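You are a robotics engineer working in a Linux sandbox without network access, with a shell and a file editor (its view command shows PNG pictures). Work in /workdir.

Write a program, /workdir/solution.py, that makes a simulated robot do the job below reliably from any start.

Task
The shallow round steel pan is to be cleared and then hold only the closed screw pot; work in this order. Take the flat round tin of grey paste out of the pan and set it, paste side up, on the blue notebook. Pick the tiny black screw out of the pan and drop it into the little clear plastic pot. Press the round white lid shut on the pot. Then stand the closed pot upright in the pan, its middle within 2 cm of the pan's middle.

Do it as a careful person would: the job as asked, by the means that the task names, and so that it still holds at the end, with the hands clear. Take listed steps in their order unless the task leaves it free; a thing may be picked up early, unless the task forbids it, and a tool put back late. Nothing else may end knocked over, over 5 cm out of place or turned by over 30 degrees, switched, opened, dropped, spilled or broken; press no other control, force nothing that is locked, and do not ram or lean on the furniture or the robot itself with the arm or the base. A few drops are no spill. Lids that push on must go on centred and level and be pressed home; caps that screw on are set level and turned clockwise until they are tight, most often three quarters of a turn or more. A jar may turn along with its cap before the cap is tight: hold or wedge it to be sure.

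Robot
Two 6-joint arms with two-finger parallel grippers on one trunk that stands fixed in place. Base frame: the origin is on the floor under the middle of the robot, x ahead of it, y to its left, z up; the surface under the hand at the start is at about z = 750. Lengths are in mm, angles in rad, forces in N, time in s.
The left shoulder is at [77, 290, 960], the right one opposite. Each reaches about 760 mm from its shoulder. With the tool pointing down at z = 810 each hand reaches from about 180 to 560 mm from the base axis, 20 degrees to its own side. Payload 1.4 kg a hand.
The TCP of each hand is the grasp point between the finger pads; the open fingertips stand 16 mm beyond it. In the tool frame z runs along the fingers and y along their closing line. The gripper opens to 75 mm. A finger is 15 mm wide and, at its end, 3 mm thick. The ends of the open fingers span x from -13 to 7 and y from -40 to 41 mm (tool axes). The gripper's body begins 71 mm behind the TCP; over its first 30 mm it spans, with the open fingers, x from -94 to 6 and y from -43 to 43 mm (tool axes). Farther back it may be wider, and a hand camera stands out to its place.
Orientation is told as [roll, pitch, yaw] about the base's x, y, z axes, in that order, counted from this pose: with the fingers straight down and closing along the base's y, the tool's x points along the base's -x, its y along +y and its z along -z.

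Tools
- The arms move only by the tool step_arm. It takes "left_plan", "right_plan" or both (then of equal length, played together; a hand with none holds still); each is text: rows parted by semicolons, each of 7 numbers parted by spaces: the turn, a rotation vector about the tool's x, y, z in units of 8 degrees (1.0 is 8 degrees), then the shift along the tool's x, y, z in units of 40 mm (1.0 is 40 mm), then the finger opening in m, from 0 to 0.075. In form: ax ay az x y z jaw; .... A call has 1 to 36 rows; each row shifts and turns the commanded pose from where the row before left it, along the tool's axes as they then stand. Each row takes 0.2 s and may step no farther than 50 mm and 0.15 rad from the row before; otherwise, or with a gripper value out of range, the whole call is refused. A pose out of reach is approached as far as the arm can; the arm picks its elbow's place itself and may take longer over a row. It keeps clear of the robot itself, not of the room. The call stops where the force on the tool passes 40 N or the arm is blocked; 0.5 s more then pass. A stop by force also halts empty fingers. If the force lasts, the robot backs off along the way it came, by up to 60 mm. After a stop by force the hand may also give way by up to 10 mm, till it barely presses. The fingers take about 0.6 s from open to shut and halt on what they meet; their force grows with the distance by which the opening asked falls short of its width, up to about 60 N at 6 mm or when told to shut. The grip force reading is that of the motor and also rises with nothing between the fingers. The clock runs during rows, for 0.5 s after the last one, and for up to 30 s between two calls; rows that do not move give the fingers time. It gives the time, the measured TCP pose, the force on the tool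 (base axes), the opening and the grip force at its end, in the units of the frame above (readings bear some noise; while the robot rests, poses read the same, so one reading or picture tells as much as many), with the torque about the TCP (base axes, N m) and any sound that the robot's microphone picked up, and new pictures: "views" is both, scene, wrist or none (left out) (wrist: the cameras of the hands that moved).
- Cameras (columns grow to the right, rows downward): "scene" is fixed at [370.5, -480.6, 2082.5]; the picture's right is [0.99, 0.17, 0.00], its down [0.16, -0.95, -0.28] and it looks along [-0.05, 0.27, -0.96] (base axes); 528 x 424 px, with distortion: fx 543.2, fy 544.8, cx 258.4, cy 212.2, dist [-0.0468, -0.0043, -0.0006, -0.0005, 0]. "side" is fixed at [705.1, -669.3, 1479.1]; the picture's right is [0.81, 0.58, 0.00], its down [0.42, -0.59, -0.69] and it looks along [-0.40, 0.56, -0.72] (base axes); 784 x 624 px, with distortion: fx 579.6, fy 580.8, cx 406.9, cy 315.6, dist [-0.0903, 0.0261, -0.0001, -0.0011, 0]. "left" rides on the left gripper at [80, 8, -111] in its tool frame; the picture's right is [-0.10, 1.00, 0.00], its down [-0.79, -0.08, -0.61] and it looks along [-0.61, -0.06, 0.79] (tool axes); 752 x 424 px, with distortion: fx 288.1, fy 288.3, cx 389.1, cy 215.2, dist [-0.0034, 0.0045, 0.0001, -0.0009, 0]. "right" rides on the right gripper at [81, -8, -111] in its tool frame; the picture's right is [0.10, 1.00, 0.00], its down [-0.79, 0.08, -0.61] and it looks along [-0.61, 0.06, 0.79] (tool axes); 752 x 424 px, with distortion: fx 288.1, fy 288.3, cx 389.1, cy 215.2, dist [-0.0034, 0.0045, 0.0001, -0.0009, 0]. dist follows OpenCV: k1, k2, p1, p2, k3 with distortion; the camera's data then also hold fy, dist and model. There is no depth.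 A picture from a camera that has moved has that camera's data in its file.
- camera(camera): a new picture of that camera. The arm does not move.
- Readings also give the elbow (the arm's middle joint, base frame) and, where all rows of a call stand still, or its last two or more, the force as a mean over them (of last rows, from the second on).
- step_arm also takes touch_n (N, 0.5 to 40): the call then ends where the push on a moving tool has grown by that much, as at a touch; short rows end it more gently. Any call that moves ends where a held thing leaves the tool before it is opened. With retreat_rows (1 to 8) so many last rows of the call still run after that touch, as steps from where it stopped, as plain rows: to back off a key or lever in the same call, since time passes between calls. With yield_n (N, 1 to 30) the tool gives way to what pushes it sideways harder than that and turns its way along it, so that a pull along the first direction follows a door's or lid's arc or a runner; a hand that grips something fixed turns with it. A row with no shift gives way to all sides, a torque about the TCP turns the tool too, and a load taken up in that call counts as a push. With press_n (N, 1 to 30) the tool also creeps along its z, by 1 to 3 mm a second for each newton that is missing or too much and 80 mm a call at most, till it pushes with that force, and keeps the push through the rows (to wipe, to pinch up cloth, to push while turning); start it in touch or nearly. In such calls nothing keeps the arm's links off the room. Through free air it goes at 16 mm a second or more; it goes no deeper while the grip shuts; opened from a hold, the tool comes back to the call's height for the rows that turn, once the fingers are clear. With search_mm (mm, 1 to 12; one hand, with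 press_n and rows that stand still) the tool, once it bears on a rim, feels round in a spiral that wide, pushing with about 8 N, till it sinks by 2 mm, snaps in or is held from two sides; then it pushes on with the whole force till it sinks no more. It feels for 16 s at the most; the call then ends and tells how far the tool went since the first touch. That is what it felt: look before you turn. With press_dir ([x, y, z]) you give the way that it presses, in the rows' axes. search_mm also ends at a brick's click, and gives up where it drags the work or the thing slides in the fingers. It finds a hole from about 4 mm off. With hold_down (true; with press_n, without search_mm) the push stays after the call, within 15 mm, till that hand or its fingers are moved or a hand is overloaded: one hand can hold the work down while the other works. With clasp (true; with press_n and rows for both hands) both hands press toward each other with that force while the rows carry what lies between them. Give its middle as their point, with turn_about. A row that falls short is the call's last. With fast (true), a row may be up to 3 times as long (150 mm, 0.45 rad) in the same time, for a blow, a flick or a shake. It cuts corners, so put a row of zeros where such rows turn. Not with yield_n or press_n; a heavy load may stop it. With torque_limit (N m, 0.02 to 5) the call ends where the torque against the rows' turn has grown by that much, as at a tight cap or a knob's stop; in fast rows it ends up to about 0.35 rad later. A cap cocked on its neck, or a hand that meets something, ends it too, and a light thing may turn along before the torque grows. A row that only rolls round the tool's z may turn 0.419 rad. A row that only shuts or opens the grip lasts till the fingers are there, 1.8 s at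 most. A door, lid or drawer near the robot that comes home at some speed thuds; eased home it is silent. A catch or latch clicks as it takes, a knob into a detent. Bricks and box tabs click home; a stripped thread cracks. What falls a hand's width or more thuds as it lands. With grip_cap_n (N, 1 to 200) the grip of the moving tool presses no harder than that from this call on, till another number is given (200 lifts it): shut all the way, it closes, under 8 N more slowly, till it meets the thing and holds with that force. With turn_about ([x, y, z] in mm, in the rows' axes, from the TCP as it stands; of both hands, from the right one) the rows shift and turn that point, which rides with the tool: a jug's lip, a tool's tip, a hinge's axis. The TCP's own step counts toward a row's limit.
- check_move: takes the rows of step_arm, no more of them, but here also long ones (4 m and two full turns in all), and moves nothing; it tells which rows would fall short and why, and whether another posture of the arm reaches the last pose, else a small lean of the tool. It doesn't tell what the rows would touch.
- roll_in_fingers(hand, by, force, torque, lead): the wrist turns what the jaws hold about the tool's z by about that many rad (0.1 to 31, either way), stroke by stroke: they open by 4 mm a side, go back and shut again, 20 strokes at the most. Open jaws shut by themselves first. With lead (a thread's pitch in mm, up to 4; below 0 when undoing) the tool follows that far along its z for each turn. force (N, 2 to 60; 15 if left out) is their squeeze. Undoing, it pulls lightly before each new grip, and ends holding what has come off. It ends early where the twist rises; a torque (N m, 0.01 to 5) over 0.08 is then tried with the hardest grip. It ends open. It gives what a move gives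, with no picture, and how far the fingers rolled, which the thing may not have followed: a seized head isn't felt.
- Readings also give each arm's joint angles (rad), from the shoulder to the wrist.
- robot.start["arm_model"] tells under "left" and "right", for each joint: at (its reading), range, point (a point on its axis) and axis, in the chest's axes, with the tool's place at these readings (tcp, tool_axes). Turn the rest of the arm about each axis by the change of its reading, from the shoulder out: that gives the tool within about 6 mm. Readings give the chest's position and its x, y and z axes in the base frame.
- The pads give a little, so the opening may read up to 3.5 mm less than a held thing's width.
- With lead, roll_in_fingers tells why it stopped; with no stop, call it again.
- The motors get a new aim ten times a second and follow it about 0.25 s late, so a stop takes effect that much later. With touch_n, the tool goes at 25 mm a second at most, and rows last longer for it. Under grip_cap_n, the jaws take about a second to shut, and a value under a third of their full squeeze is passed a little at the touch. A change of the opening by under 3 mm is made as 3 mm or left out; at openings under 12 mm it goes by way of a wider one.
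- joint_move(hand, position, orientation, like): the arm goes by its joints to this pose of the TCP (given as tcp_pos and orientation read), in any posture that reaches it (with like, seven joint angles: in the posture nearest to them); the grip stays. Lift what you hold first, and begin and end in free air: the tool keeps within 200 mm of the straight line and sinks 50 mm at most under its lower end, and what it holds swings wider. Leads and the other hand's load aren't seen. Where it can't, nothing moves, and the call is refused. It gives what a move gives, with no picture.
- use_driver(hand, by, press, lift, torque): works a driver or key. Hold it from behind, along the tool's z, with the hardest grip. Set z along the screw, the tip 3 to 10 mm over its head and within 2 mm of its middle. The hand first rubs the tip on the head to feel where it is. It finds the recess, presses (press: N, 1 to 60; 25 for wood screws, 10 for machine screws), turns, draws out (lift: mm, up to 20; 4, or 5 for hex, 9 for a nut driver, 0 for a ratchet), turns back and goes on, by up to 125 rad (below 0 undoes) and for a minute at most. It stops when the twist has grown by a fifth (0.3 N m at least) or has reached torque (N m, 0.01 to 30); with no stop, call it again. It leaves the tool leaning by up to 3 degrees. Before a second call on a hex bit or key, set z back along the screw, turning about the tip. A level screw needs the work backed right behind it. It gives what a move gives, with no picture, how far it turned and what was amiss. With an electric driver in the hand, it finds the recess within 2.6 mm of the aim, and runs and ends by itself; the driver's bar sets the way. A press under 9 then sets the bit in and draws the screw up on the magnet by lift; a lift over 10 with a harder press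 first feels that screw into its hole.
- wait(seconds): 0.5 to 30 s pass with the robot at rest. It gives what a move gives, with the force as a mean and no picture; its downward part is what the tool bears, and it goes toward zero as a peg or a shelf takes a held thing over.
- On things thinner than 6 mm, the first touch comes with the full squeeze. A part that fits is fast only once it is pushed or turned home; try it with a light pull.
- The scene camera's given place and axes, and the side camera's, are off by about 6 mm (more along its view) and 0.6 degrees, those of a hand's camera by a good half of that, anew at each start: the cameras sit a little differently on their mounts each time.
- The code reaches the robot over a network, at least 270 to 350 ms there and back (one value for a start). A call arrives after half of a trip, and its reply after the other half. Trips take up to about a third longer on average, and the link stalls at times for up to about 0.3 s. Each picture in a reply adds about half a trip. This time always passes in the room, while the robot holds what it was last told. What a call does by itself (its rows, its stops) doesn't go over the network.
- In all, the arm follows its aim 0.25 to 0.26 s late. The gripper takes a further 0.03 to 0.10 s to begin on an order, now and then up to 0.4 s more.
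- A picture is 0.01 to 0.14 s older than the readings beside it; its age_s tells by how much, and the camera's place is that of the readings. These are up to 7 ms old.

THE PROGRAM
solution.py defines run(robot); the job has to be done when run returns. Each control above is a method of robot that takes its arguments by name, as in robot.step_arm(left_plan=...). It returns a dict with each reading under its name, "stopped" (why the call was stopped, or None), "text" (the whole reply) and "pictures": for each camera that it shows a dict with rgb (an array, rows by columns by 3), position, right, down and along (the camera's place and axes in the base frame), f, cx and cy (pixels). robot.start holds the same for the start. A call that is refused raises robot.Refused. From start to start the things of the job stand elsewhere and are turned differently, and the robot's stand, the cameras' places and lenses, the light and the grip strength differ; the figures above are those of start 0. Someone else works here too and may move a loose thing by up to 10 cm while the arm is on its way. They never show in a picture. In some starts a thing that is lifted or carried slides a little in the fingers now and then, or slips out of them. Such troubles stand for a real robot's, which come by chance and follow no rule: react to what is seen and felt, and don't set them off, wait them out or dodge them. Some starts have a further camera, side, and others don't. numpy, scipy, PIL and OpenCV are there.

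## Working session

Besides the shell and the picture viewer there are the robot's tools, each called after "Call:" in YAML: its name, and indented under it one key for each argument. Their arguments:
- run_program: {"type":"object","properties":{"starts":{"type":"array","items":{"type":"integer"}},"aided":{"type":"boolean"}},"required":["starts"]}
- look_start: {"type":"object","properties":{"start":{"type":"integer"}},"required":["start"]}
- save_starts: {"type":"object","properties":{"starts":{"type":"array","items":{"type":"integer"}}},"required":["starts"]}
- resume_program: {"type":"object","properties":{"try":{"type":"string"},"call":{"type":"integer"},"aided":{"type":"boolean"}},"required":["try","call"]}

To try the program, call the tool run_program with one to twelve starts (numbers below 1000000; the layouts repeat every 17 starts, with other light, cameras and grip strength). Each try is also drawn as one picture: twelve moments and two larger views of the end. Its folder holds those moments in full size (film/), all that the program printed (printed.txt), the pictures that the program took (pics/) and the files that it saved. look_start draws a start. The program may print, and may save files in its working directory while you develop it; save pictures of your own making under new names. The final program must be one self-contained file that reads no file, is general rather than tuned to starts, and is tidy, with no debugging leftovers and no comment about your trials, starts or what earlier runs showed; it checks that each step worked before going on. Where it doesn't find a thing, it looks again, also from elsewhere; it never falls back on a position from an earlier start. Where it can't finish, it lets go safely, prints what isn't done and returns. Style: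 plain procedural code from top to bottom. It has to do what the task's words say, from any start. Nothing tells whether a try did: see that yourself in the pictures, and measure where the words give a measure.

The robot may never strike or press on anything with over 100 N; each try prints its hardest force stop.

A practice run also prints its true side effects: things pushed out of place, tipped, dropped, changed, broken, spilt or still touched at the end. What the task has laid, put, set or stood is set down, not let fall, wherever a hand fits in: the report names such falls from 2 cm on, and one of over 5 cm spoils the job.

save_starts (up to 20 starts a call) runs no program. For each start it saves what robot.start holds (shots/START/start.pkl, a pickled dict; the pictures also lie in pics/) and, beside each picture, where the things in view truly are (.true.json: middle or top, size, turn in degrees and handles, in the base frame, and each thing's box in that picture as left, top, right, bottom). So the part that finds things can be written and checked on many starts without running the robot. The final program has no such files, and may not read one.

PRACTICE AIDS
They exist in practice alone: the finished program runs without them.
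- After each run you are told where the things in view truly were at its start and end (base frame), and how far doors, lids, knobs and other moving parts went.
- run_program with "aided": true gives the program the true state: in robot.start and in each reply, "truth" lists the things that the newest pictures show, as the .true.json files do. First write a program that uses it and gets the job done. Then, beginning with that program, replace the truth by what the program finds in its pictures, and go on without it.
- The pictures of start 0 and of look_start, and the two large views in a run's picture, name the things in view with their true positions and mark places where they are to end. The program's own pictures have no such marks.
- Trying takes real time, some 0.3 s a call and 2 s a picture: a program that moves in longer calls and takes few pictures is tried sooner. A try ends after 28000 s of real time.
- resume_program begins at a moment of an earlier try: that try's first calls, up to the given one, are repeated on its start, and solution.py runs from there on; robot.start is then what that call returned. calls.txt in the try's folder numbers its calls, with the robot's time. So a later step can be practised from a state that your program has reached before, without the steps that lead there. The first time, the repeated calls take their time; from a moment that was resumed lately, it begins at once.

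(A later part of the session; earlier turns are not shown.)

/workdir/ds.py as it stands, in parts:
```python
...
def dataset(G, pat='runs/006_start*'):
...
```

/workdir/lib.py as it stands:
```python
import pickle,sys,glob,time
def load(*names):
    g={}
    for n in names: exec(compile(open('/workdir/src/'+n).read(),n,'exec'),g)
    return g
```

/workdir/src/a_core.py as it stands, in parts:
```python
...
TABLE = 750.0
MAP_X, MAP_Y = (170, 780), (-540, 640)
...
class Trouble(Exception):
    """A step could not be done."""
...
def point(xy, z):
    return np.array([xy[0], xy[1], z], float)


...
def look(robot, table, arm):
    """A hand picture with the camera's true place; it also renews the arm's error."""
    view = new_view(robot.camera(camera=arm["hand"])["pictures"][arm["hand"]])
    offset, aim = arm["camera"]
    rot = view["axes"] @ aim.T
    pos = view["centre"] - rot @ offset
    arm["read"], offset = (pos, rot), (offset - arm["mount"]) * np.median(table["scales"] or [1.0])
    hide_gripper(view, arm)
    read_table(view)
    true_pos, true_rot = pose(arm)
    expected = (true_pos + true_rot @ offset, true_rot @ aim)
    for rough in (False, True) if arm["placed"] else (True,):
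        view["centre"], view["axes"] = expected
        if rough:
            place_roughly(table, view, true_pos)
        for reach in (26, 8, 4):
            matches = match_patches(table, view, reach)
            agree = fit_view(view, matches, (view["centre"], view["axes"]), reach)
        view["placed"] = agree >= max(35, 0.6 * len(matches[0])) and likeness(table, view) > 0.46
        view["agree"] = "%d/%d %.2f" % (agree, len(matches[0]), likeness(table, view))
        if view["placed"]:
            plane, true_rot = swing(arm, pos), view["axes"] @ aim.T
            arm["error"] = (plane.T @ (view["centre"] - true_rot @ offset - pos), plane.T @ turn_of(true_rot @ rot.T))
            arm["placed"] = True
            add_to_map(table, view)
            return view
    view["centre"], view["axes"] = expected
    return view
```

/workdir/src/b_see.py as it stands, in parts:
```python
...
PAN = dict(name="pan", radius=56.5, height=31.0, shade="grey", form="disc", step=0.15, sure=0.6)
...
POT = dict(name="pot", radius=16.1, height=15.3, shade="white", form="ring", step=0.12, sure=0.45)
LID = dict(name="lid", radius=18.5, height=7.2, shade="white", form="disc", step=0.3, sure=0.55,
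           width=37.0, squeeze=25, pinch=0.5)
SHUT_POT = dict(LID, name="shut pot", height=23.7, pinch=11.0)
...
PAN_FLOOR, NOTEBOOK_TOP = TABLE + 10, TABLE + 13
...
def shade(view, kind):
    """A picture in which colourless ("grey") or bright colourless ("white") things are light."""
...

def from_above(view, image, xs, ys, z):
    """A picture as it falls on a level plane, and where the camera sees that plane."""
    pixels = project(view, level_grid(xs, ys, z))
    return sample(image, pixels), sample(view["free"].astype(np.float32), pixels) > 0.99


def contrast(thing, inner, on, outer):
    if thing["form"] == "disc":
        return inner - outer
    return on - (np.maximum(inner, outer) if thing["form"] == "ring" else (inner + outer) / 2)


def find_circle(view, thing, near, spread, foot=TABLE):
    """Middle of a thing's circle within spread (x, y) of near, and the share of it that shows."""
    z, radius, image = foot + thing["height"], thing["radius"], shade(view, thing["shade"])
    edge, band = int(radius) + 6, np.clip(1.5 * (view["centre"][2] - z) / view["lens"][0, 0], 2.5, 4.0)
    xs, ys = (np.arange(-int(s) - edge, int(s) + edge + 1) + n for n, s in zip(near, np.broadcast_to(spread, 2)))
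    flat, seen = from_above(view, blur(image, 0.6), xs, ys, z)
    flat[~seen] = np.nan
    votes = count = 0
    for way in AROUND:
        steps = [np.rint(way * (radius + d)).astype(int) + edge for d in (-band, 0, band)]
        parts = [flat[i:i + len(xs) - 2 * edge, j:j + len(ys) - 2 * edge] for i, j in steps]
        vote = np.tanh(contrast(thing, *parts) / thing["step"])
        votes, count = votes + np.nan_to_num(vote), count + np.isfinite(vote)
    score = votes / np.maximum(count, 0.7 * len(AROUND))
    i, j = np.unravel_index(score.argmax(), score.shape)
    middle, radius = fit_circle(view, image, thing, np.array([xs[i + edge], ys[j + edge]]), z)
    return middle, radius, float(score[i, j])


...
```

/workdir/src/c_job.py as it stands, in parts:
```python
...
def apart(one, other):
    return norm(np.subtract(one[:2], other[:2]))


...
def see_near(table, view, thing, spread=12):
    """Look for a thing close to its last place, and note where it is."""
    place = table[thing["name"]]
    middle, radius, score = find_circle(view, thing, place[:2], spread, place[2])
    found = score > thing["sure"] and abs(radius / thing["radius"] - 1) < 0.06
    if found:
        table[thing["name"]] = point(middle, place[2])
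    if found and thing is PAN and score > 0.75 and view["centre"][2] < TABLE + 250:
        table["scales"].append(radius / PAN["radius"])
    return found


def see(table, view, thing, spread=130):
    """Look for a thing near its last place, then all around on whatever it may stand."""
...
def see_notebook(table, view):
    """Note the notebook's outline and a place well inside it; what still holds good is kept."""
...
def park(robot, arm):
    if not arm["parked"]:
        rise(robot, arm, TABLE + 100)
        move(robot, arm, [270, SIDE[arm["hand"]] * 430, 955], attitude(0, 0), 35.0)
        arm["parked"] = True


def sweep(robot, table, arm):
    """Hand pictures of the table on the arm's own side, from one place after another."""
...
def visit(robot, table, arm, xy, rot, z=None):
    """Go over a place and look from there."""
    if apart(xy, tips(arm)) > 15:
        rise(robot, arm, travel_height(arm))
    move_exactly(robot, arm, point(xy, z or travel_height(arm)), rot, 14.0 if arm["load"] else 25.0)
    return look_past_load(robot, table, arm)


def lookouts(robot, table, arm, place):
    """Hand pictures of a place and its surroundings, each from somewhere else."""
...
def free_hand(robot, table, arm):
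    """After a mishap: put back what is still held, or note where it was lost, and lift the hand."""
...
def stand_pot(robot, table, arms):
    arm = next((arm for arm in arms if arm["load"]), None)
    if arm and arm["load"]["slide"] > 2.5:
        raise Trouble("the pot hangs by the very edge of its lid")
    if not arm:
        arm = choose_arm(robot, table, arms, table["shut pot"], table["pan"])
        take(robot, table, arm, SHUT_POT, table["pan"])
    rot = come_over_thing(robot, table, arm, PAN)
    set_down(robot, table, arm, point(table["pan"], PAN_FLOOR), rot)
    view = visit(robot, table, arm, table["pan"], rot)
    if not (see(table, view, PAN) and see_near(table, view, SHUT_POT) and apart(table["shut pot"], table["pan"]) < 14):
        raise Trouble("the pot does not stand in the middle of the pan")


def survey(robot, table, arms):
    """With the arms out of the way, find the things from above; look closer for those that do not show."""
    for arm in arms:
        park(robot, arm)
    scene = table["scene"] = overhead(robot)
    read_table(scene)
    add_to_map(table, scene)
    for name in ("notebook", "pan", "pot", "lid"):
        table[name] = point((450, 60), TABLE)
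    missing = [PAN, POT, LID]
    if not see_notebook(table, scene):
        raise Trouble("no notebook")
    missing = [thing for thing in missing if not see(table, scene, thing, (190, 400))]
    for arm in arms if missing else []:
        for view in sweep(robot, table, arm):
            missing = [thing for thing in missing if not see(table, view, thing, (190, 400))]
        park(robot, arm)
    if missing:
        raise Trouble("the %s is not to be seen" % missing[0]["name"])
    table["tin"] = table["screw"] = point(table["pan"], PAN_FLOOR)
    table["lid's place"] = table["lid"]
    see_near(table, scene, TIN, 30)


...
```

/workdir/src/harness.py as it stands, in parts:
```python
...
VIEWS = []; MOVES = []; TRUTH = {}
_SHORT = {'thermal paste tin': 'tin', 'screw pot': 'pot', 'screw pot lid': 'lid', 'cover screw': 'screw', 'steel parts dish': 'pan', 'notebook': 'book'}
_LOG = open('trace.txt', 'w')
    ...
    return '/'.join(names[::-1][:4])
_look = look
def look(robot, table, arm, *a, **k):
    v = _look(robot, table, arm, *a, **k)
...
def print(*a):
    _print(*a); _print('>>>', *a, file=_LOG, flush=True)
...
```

View /workdir/v/a25.png

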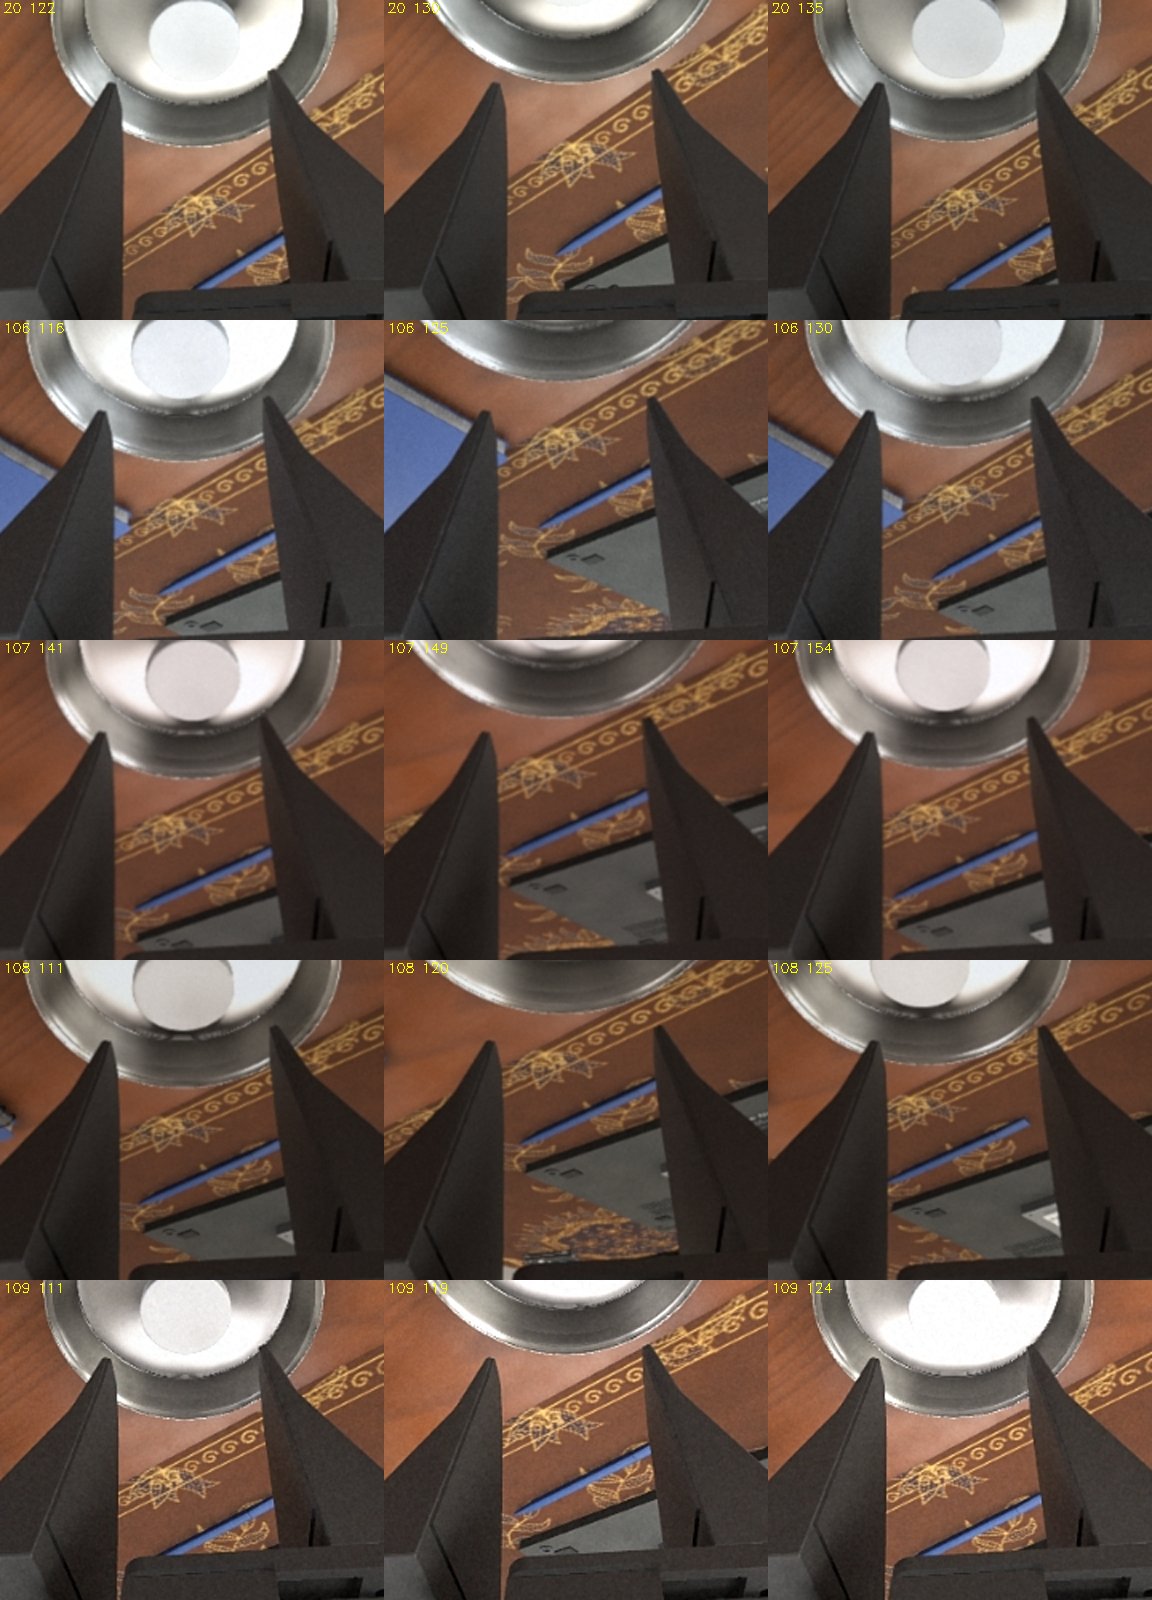

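```bash
cd /workdir && cat > an26.py <<'EOF'
import pickle,cv2,numpy as np
from lib import load
from ds import dataset
G=load('a_core.py','b_see.py')
np.set_printoptions(precision=1,suppress=True,linewidth=200)
A=G['AROUND']
def fc(view,thing,near,spread,foot,step=0.05,k=2.0,kind='light',bl=0.6):
    z,radius,image=foot+thing['height'],thing['radius'],G['shade'](view,kind)
    edge,band=int(radius)+6,np.clip(1.5*(view['centre'][2]-z)/view['lens'][0,0],1.5,4.0)
    xs,ys=(np.arange(-int(s)-edge,int(s)+edge+1)+n for n,s in zip(near,np.broadcast_to(spread,2)))
    flat,seen=G['from_above'](view,G['blur'](image,bl),xs,ys,z)
    flat[~seen]=np.nan
    votes=count=0
    for way in A:
        steps=[np.rint(way*(radius+d)).astype(int)+edge for d in (-3*band,-band,band)]
        deep,inner,outer=[flat[i:i+len(xs)-2*edge,j:j+len(ys)-2*edge] for i,j in steps]
        vote=np.tanh((abs(inner-outer)-k*abs(inner-deep))/step)
        votes,count=votes+np.nan_to_num(vote),count+np.isfinite(vote)
    score=votes/np.maximum(count,28)
    i,j=np.unravel_index(score.argmax(),score.shape)
    m=np.array([xs[i+edge],ys[j+edge]])
    X,Y=np.meshgrid(xs[edge:-edge],ys[edge:-edge],indexing='ij')
    far=np.hypot(X-m[0],Y-m[1])>5
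    return m,score[i,j],score[far].max()
D=dataset(G,'runs/015_start*')
pickle.dump(D,open('/tmp/d15.pkl','wb'))
for d in D:
    vs=[v for v in d['views'] if v['tag'].startswith('stand_pot/visit') or v['tag'].startswith('stand_pot/take')]
    if not vs: continue
    raw=pickle.load(open('runs/'+d['name']+'/log.pkl','rb'))[2]
    pan=[v for v in raw if v['tag'].startswith('stand_pot/visit')][0]['places']['pan']
    print(d['name'],pan)
    for v in vs[:9]:
        print('  ',v['call']+1,v['tag'][-10:],*['%s %.2f %.2f |'%fc(v,G['SHUT_POT'],pan[:2],30,760,step=s,k=k) for s,k in ((0.05,2),(0.03,2),(0.1,2))])
    # empty pan, with tin, with screw
    for v in [v for v in d['views'] if v['tag'].startswith(('move_tin/take/come','pot_screw/find_screw','stand_pot/come'))][:5]:
        print('   neg',v['call']+1,v['tag'][:20],*['%s %.2f %.2f |'%fc(v,G['SHUT_POT'],pan[:2],30,760,step=s,k=k) for s,k in ((0.05,2),(0.03,2),(0.1,2))])
EOF
python3 an26.py
```

```text
015_start106 [446.6  24.8 750. ]
   116 _pot/visit [445.6  25.8] 0.58 0.29 | [445.6  25.8] 0.64 0.30 | [445.6  25.8] 0.50 0.27 |
   119 over/visit [445.6  25.8] 0.41 0.30 | [445.6  25.8] 0.43 0.30 | [445.6  25.8] 0.39 0.29 |
   122 r/lookouts [445.6  25.8] 0.71 0.34 | [445.6  25.8] 0.81 0.34 | [445.6  25.8] 0.58 0.34 |
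   125 r/lookouts [445.6  25.8] 0.71 0.34 | [445.6  25.8] 0.78 0.33 | [445.6  25.8] 0.60 0.33 |
   128 r/lookouts [445.6  24.8] 0.90 0.15 | [445.6  24.8] 0.91 0.18 | [445.6  24.8] 0.88 0.16 |
   130 over/visit [445.6  25.8] 0.75 0.30 | [445.6  25.8] 0.84 0.31 | [445.6  25.8] 0.59 0.29 |
   133 r/lookouts [445.6  25.8] 0.40 0.33 | [445.6  25.8] 0.38 0.33 | [445.6  25.8] 0.41 0.33 |
   136 r/lookouts [445.6  25.8] 0.66 0.30 | [445.6  25.8] 0.73 0.29 | [445.6  25.8] 0.55 0.29 |
   139 r/lookouts [445.6  25.8] 0.90 0.25 | [445.6  25.8] 0.91 0.27 | [445.6  24.8] 0.88 0.18 |
   neg 9 move_tin/take/come_o [444.6  -0.2] 0.37 0.26 | [445.6  -0.2] 0.39 0.28 | [444.6  -0.2] 0.36 0.24 |
   neg 37 pot_screw/find_screw [452.6  47.8] 0.30 0.24 | [452.6  47.8] 0.29 0.25 | [452.6  47.8] 0.30 0.24 |
   neg 39 pot_screw/find_screw [457.6  40.8] 0.21 0.20 | [457.6  23.8] 0.24 0.21 | [457.6  40.8] 0.21 0.16 |
   neg 63 pot_screw/find_screw [462.6  45.8] 0.35 0.27 | [462.6  45.8] 0.39 0.31 | [464.6  47.8] 0.34 0.18 |
   neg 65 pot_screw/find_screw [474.6  54.8] 0.15 0.09 | [474.6  54.8] 0.15 0.10 | [474.6  54.8] 0.15 0.07 |
015_start107 [491.   56.6 750. ]
   141 _pot/visit [491.   56.6] 0.87 0.27 | [491.   56.6] 0.91 0.29 | [491.   56.6] 0.76 0.21 |
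   143 over/visit [491.   56.6] 0.84 0.20 | [491.   56.6] 0.90 0.22 | [491.   56.6] 0.72 0.18 |
   146 r/lookouts [491.   56.6] 0.74 0.31 | [491.   56.6] 0.81 0.32 | [491.   56.6] 0.62 0.27 |
   149 r/lookouts [491.   56.6] 0.77 0.29 | [491.   56.6] 0.79 0.30 | [491.   56.6] 0.68 0.26 |
   151 over/visit [491.   56.6] 0.66 0.29 | [491.   56.6] 0.73 0.31 | [491.   56.6] 0.56 0.26 |
   154 r/lookouts [491.   56.6] 0.83 0.26 | [491.   56.6] 0.89 0.27 | [491.   56.6] 0.70 0.22 |
   157 r/lookouts [491.   56.6] 0.72 0.27 | [491.   56.6] 0.76 0.29 | [491.   56.6] 0.63 0.24 |
   159 over/visit [491.   56.6] 0.82 0.31 | [491.   56.6] 0.87 0.32 | [491.   56.6] 0.70 0.28 |
   162 r/lookouts [491.   56.6] 0.69 0.29 | [491.   56.6] 0.76 0.30 | [491.   56.6] 0.58 0.27 |
   neg 27 move_tin/take/come_o [488.   31.6] 0.96 0.33 | [488.   31.6] 0.96 0.36 | [488.   31.6] 0.95 0.30 |
   neg 58 pot_screw/find_screw [483.   52.6] 0.39 0.33 | [483.   52.6] 0.45 0.41 | [484.   51.6] 0.29 0.28 |
   neg 61 pot_screw/find_screw [497.   78.6] 0.18 0.17 | [499.   52.6] 0.20 0.19 | [497.   78.6] 0.18 0.14 |
   neg 85 pot_screw/find_screw [496.   79.6] 0.17 0.17 | [472.   32.6] 0.18 0.15 | [496.   79.6] 0.19 0.13 |
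   neg 87 pot_screw/find_screw [475.   27.6] 0.21 0.13 | [475.   27.6] 0.25 0.12 | [499.   76.6] 0.17 0.13 |
015_start108 [497.5  27.  750. ]
   111 _pot/visit [496.5  28. ] 0.84 0.27 | [496.5  28. ] 0.87 0.26 | [496.5  28. ] 0.76 0.28 |
   114 over/visit [496.5  28. ] 0.85 0.34 | [496.5  27. ] 0.88 0.33 | [496.5  28. ] 0.77 0.31 |
   117 r/lookouts [496.5  28. ] 0.84 0.30 | [496.5  28. ] 0.90 0.29 | [496.5  28. ] 0.74 0.30 |
   120 r/lookouts [496.5  28. ] 0.89 0.24 | [496.5  28. ] 0.93 0.27 | [496.5  28. ] 0.78 0.23 |
   122 over/visit [496.5  28. ] 0.77 0.23 | [496.5  27. ] 0.81 0.23 | [496.5  27. ] 0.69 0.23 |
   125 r/lookouts [496.5  28. ] 0.78 0.24 | [496.5  28. ] 0.83 0.25 | [496.5  28. ] 0.69 0.24 |
   128 r/lookouts [496.5  28. ] 0.72 0.19 | [496.5  28. ] 0.78 0.21 | [496.5  28. ] 0.63 0.17 |
   131 over/visit [496.5  27. ] 1.00 0.21 | [496.5  27. ] 1.00 0.21 | [496.5  27. ] 1.00 0.21 |
   133 over/visit [496.5  28. ] 0.85 0.25 | [496.5  27. ] 0.89 0.28 | [496.5  28. ] 0.77 0.26 |
   neg 9 move_tin/take/come_o [494.5   1. ] 0.65 0.33 | [494.5   1. ] 0.67 0.34 | [493.5   1. ] 0.64 0.30 |
   neg 37 pot_screw/find_screw [501.5  49. ] 0.34 0.29 | [501.5  49. ] 0.35 0.31 | [501.5  49. ] 0.32 0.26 |
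   neg 39 pot_screw/find_screw [502.5  34. ] 0.32 0.31 | [495.5  53. ] 0.34 0.32 | [502.5  34. ] 0.31 0.25 |
   neg 63 pot_screw/find_screw [524.5  21. ] 0.23 0.17 | [524.5  21. ] 0.25 0.17 | [506.5  45. ] 0.19 0.18 |
   neg 65 pot_screw/find_screw [467.5  41. ] 0.18 0.17 | [467.5  41. ] 0.17 0.16 | [467.5  41. ] 0.20 0.18 |
015_start109 [444.3  72.4 750. ]
   111 _pot/visit [444.3  73.4] 0.74 0.27 | [444.3  73.4] 0.83 0.27 | [444.3  73.4] 0.64 0.25 |
   113 over/visit [444.3  74.4] 0.46 0.31 | [444.3  74.4] 0.46 0.31 | [444.3  74.4] 0.46 0.29 |
   116 r/lookouts [443.3  73.4] 0.46 0.30 | [443.3  73.4] 0.45 0.32 | [443.3  73.4] 0.46 0.28 |
   119 r/lookouts [443.3  74.4] 0.66 0.32 | [443.3  74.4] 0.66 0.30 | [443.3  74.4] 0.65 0.31 |
   121 over/visit [444.3  73.4] 0.45 0.26 | [444.3  73.4] 0.45 0.25 | [444.3  73.4] 0.46 0.26 |
   124 r/lookouts [445.3  73.4] 0.44 0.30 | [445.3  73.4] 0.43 0.28 | [443.3  73.4] 0.44 0.28 |
   127 r/lookouts [444.3  73.4] 0.64 0.29 | [444.3  73.4] 0.64 0.28 | [444.3  73.4] 0.63 0.28 |
   129 over/visit [444.3  74.4] 0.46 0.30 | [444.3  74.4] 0.46 0.32 | [444.3  74.4] 0.44 0.29 |
   132 r/lookouts [443.3  73.4] 0.58 0.29 | [443.3  73.4] 0.62 0.31 | [443.3  73.4] 0.52 0.24 |
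   neg 9 move_tin/take/come_o [443.3  47.4] 0.63 0.31 | [443.3  47.4] 0.64 0.30 | [443.3  47.4] 0.59 0.31 |
   neg 40 pot_screw/find_screw [451.3  94.4] 0.31 0.30 | [452.3  71.4] 0.34 0.33 | [451.3  94.4] 0.30 0.29 |
   neg 43 pot_screw/find_screw [455.3  84.4] 0.25 0.25 | [418.3  77.4] 0.25 0.25 | [445.3  63.4] 0.24 0.23 |
   neg 64 pot_screw/find_screw [449.3 101.4] 0.19 0.17 | [449.3 101.4] 0.20 0.20 | [414.3  84.4] 0.18 0.17 |
   neg 66 pot_screw/find_screw [456.3 102.4] 0.21 0.15 | [456.3 102.4] 0.23 0.15 | [456.3 102.4] 0.19 0.17 |
015_start20 [416.3  21.8 750. ]
   122 _pot/visit [416.3  21.8] 0.42 0.24 | [416.3  21.8] 0.40 0.23 | [416.3  21.8] 0.44 0.23 |
   124 over/visit [416.3  21.8] 0.59 0.27 | [416.3  21.8] 0.66 0.32 | [416.3  21.8] 0.51 0.22 |
   127 r/lookouts [416.3  21.8] 0.84 0.25 | [416.3  21.8] 0.92 0.29 | [416.3  21.8] 0.68 0.20 |
   130 r/lookouts [416.3  21.8] 0.75 0.30 | [416.3  21.8] 0.76 0.30 | [416.3  21.8] 0.73 0.28 |
   132 over/visit [416.3  21.8] 0.37 0.28 | [416.3  21.8] 0.33 0.30 | [416.3  21.8] 0.41 0.26 |
   135 r/lookouts [416.3  21.8] 0.86 0.30 | [416.3  21.8] 0.92 0.32 | [416.3  21.8] 0.71 0.26 |
   138 r/lookouts [416.3  21.8] 0.76 0.29 | [416.3  21.8] 0.77 0.29 | [416.3  22.8] 0.74 0.28 |
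   140 over/visit [416.3  21.8] 0.84 0.25 | [416.3  21.8] 0.91 0.27 | [416.3  21.8] 0.71 0.21 |
   143 r/lookouts [416.3  21.8] 0.73 0.27 | [416.3  21.8] 0.83 0.28 | [416.3  21.8] 0.61 0.24 |
   neg 9 move_tin/take/come_o [411.3  -1.2] 0.33 0.14 | [411.3  -1.2] 0.35 0.19 | [411.3  -1.2] 0.29 0.15 |
   neg 38 pot_screw/find_screw [439.3  46.8] 0.28 0.22 | [439.3  46.8] 0.30 0.23 | [439.3  46.8] 0.24 0.23 |
   neg 41 pot_screw/find_screw [430.3  23.8] 0.26 0.21 | [430.3  23.8] 0.27 0.24 | [430.3  23.8] 0.25 0.19 |
   neg 66 pot_screw/find_screw [439.3  50.8] 0.26 0.21 | [439.3  50.8] 0.24 0.22 | [439.3  50.8] 0.27 0.22 |
   neg 68 pot_screw/find_screw [442.3  51.8] 0.23 0.14 | [442.3  51.8] 0.24 0.14 | [442.3  51.8] 0.21 0.11 |
```

```bash
cd /workdir && python3 - <<'EOF'
import re
def sub(f,a,b,n=1):
    s=open(f).read(); assert s.count(a)>=1,(f,a); open(f,'w').write(s.replace(a,b) if n==0 else s.replace(a,b,n))
sub('src/a_core.py','''agree >= max(35, 0.6 * len(matches[0])) and likeness(table, view) > 0.46
        view["agree"] = "%d/%d %.2f" % (agree, len(matches[0]), likeness(table, view))
''','''agree >= max(35, 0.4 * len(matches[0])) and likeness(table, view) > 0.46
''')
sub('src/b_see.py','''def contrast(thing, inner, on, outer):
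    if thing["form"] == "disc":
        return inner - outer
''','''def contrast(thing, core, inner, on, outer):
    if thing["form"] == "disc":
        return inner - outer
    if thing["form"] == "plain":
        return np.abs(inner - outer) - 2 * np.abs(inner - core)
''')
sub('src/b_see.py','''    z, radius, image = foot + thing["height"], thing["radius"], shade(view, thing["shade"])
''','''    if foot == PAN_FLOOR and thing["form"] == "disc":  # bright steel may be lighter or darker than the lid
        thing = dict(thing, shade="light", form="plain", step=0.04)
    z, radius, image = foot + thing["height"], thing["radius"], shade(view, thing["shade"])
''')
sub('src/b_see.py','for d in (-band, 0, band)]','for d in (-2.5 * band, -band, 0, band)]')
sub('src/b_see.py','''        if thing["form"] == "disc":
            size = cut[:, 14:-26] - cut[:, 26:-14]
        else:
''','''        if thing["form"] == "disc":
            size = cut[:, 14:-26] - cut[:, 26:-14]
        elif thing["form"] == "plain":
            size = np.abs(cut[:, 14:-26] - cut[:, 26:-14])
        else:
''')
sub('src/c_job.py','''    view = visit(robot, table, arm, table["pan"], rot)
    if not (see(table, view, PAN) and see_near(table, view, SHUT_POT) and apart(table["shut pot"], table["pan"]) < 14):
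        raise''','''    views = lookouts(robot, table, arm, table["pan"])
    if not (any(see(table, view, PAN) and see_near(table, view, SHUT_POT) for view in views) and
            apart(table["shut pot"], table["pan"]) < 14):
        raise''')
s=open('src/c_job.py').read()
a=s.index('    for name in ("notebook", "pan", "pot", "lid"):'); b=s.index('    table["tin"] = table["screw"]')
s=s[:a]+'''    views = [scene]
    for thing in (None, PAN, POT, LID):
        name = thing["name"] if thing else "notebook"
        table[name] = point((np.mean(MAP_X), np.mean(MAP_Y)), TABLE)
        while not any(see(table, view, thing, (210, 400)) if thing else see_notebook(table, view) for view in views):
            if len(views) > 1:
                raise Trouble("the %s is not to be seen" % name)
            for arm in arms:
                views += sweep(robot, table, arm)
                park(robot, arm)
'''+s[b:]
s=s.replace('''    for arm in arms:
        free_hand(robot, table, arm)
        park(robot, arm)
    print(''','''    for arm in arms:
        try:
            free_hand(robot, table, arm)
            park(robot, arm)
        except (Trouble, robot.Refused) as trouble:
            print("While drawing back: %s." % trouble)
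    print(''')
open('src/c_job.py','w').write(s)
# harness: agreement text
s=open('src/harness.py').read()
s=s.replace('''_look = look
''','''_fv = fit_view
def fit_view(view, matches, guess, reach):
    a = _fv(view, matches, guess, reach); view['agree'] = '%d/%d' % (a, len(matches[0])); return a
_lk = likeness
def likeness(table, view):
    r = _lk(table, view); view['agree'] += ' %.2f' % r; return r
_look = look
''')
open('src/harness.py','w').write(s)
EOF
grep -n "sense" src/*.py | head; ./mk.sh a_core.py b_see.py c_job.py harness.py
cat > an27.py <<'EOF'
import pickle,cv2,numpy as np,glob
from lib import load
G=load('a_core.py','b_see.py','c_job.py')
np.set_printoptions(precision=1,suppress=True,linewidth=200)
D=pickle.load(open('/tmp/d15.pkl','rb'))
for d in D:
    vs=[v for v in d['views'] if v['tag'].startswith('stand_pot/visit') or v['tag'].startswith('stand_pot/take')]
    if not vs: continue
    raw=pickle.load(open('runs/'+d['name']+'/log.pkl','rb'))[2]
    pan=[v for v in raw if v['tag'].startswith('stand_pot/visit')][0]['places']['pan']
    print(d['name'],*['%s r%.1f %.2f |'%G['find_circle'](v,G['SHUT_POT'],pan[:2],12,760) for v in vs[:6]])
    print('   scene',*['%s r%.1f %.2f |'%G['find_circle'](v,G['SHUT_POT'],pan[:2],30,760) for v in d['scene'][:4]])
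EOF
python3 an27.py; ls shots | head -30
```

```text
src/a_core.py:64:           "bias": np.zeros(6), "sense": np.zeros(6), "jaw": 75.0, "mount": np.zeros(3), "error": (np.zeros(3), np.zeros(3)),
src/a_core.py:158:        arm["sense"] = np.where(np.abs(aim - steps[-1]) > 1e-4, np.sign(aim - steps[-1]), arm["sense"])
src/a_core.py:232:    turning_back = need * arm["sense"] < 0
015_start106 [445.7  25.3] r18.4 0.77 | [447.   23.9] r20.2 0.67 | [445.5  25.3] r18.3 0.91 | [445.6  25.5] r18.2 0.83 | [445.5  25.6] r18.3 0.96 | [445.5  25.3] r18.3 0.90 |
   scene [471.   34.6] r17.3 0.40 | [473.7  15. ] r18.6 0.35 | [435.1  36.6] r18.7 0.39 | [415.4  46. ] r18.6 0.45 |
015_start107 [490.7  56.5] r18.2 0.99 | [490.7  56.5] r18.2 0.96 | [490.7  56.6] r18.2 0.94 | [490.7  56.6] r18.1 0.95 | [490.6  56.5] r18.1 0.95 | [490.7  56.5] r18.2 0.96 |
   scene [493.3  40.4] r20.8 0.84 | [499.6  46.7] r19.3 0.44 | [499.3  46.2] r18.7 0.51 | [499.  47.] r19.3 0.47 |
015_start108 [496.5  27.1] r18.3 0.96 | [496.5  27.2] r18.4 0.97 | [496.4  27.2] r18.3 0.95 | [496.5  27.2] r18.3 0.96 | [496.5  27.2] r18.3 0.98 | [496.5  27.2] r18.3 0.97 |
   scene [498.1  12.2] r20.6 0.57 | [506.4  -3.4] r18.2 0.51 | [511.7  -3.7] r17.3 0.59 | [515.1   8.2] r19.8 0.56 |
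015_start109 [444.   73.3] r18.4 0.89 | [444.1  73.5] r18.5 0.49 | [449.6  62.8] r19.4 0.47 | [443.3  74.1] r18.5 0.66 | [444.   73.3] r18.4 0.54 | [444.   73.4] r18.4 0.45 |
   scene [472.1  98.6] r18.7 0.56 | [440.5  43.7] r18.0 0.45 | [440.2  43.9] r17.8 0.42 | [439.6  43.2] r18.8 0.44 |
015_start20 [416.3  21.9] r18.2 0.53 | [416.4  21.8] r18.4 0.70 | [416.6  21.6] r18.5 0.92 | [416.4  21.8] r18.6 0.81 | [416.4  21.9] r18.3 0.52 | [416.6  21.7] r18.5 0.93 |
   scene [446.2  44. ] r19.9 0.58 | [418.5  34.6] r17.5 0.40 | [417.   30.3] r18.6 0.49 | [422.4  47. ] r18.4 0.52 |
0
1
10
11
12
13
14
15
16
2
3
4
5
6
7
8
9
```

```bash
cd /workdir && python3 - <<'EOF'
def sub(f,a,b,n=1):
    s=open(f).read(); assert s.count(a)>=1,(f,a); open(f,'w').write(s.replace(a,b) if n==0 else s.replace(a,b,n))
sub('src/b_see.py','''    if foot == PAN_FLOOR and thing["form"] == "disc":  # bright steel may be lighter or darker than the lid
        thing = dict(thing, shade="light", form="plain", step=0.04)
''','''    if foot == PAN_FLOOR and thing["form"] == "disc" and is_near(view):
        thing = dict(thing, shade="light", form="plain", step=0.04)  # steel may be lighter or darker than the lid
''')
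sub('src/b_see.py','''def from_above(''','''def is_near(view):
    return view["centre"][2] < TABLE + 250


def from_above(''')
sub('src/c_job.py','score > 0.75 and view["centre"][2] < TABLE + 250','score > 0.75 and is_near(view)')
EOF
./mk.sh a_core.py b_see.py c_job.py harness.py
cat > an28.py <<'EOF'
import pickle,cv2,numpy as np,glob
from lib import load
G=load('a_core.py','b_see.py','c_job.py')
np.set_printoptions(precision=0,suppress=True,linewidth=200)
G['park']=lambda *a:None
for d in sorted(glob.glob('runs/01[2-5]_start*')):
    start,log,views=pickle.load(open(d+'/log.pkl','rb'))
    sc=[r for n,k,r in log if n=='camera' and k['camera']=='scene']
    if not sc: continue
    class R:
        def camera(s,camera): return sc[0]
    t={'scales':[]}
    try: G['survey'](R(),t,[None,None])
    except Exception as e: print(d,repr(e)); continue
    th={x['name']:x for x in sc[0].get('truth',[])}
    print(d[5:],*['%s %s'%(n,(t[n][:2]-np.array(th[k]['centre'][:2])) if k in th else t[n]) for n,k in (('pan','steel parts dish'),('pot','screw pot'),('lid','screw pot lid'),('tin','thermal paste tin'),('notebook','notebook'))])
EOF
python3 an28.py
```

```text
012_start20 pan [416.  22. 750.] pot [18.  4.] lid [17.  3.] tin [15.  2.] notebook [15. -2.]
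012_start24 pan [463.  65. 750.] pot [14. -5.] lid [14. -5.] tin [13. -4.] notebook [11. -5.]
012_start5 pan [502.  71. 750.] pot [1. 0.] lid [2. 0.] tin [2. 1.] notebook [4. 5.]
013_start101 pan [486.   7. 750.] pot [-16. -14.] lid [-15. -14.] tin [-14. -13.] notebook [-14. -17.]
013_start102 pan [453. -38. 750.] pot [  3. -10.] lid [  5. -10.] tin [ 3. -7.] notebook [14. -3.]
013_start103 pan [394. -29. 750.] pot [-4.  1.] lid [-5.  1.] tin [-6. 18.] notebook [-8.  5.]
013_start20 pan [416.  22. 750.] pot [18.  4.] lid [17.  3.] tin [15.  2.] notebook [15. -2.]
014_start102 pan [453. -38. 750.] pot [  3. -10.] lid [  5. -10.] tin [ 3. -7.] notebook [14. -3.]
014_start104 pan [402.  27. 750.] pot [-1.  9.] lid [-0.  7.] tin [3. 8.] notebook [3. 6.]
014_start20 pan [416.  22. 750.] pot [18.  4.] lid [17.  3.] tin [15.  2.] notebook [15. -2.]
runs/015_start105 TypeError("'NoneType' object is not subscriptable")
015_start106 pan [446.  24. 750.] pot [-5.  4.] lid [-3.  4.] tin [-3.  5.] notebook [-3.  9.]
runs/015_start107 TypeError("'NoneType' object is not subscriptable")
015_start108 pan [497.  27. 750.] pot [-1.  6.] lid [-1.  7.] tin [-4.  8.] notebook [-3.  9.]
015_start109 pan [444.  73. 750.] pot [-5.  3.] lid [-5.  3.] tin [-6.  3.] notebook [-8.  2.]
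015_start20 pan [416.  22. 750.] pot [18.  4.] lid [17.  4.] tin [15.  2.] notebook [15. -2.]
```

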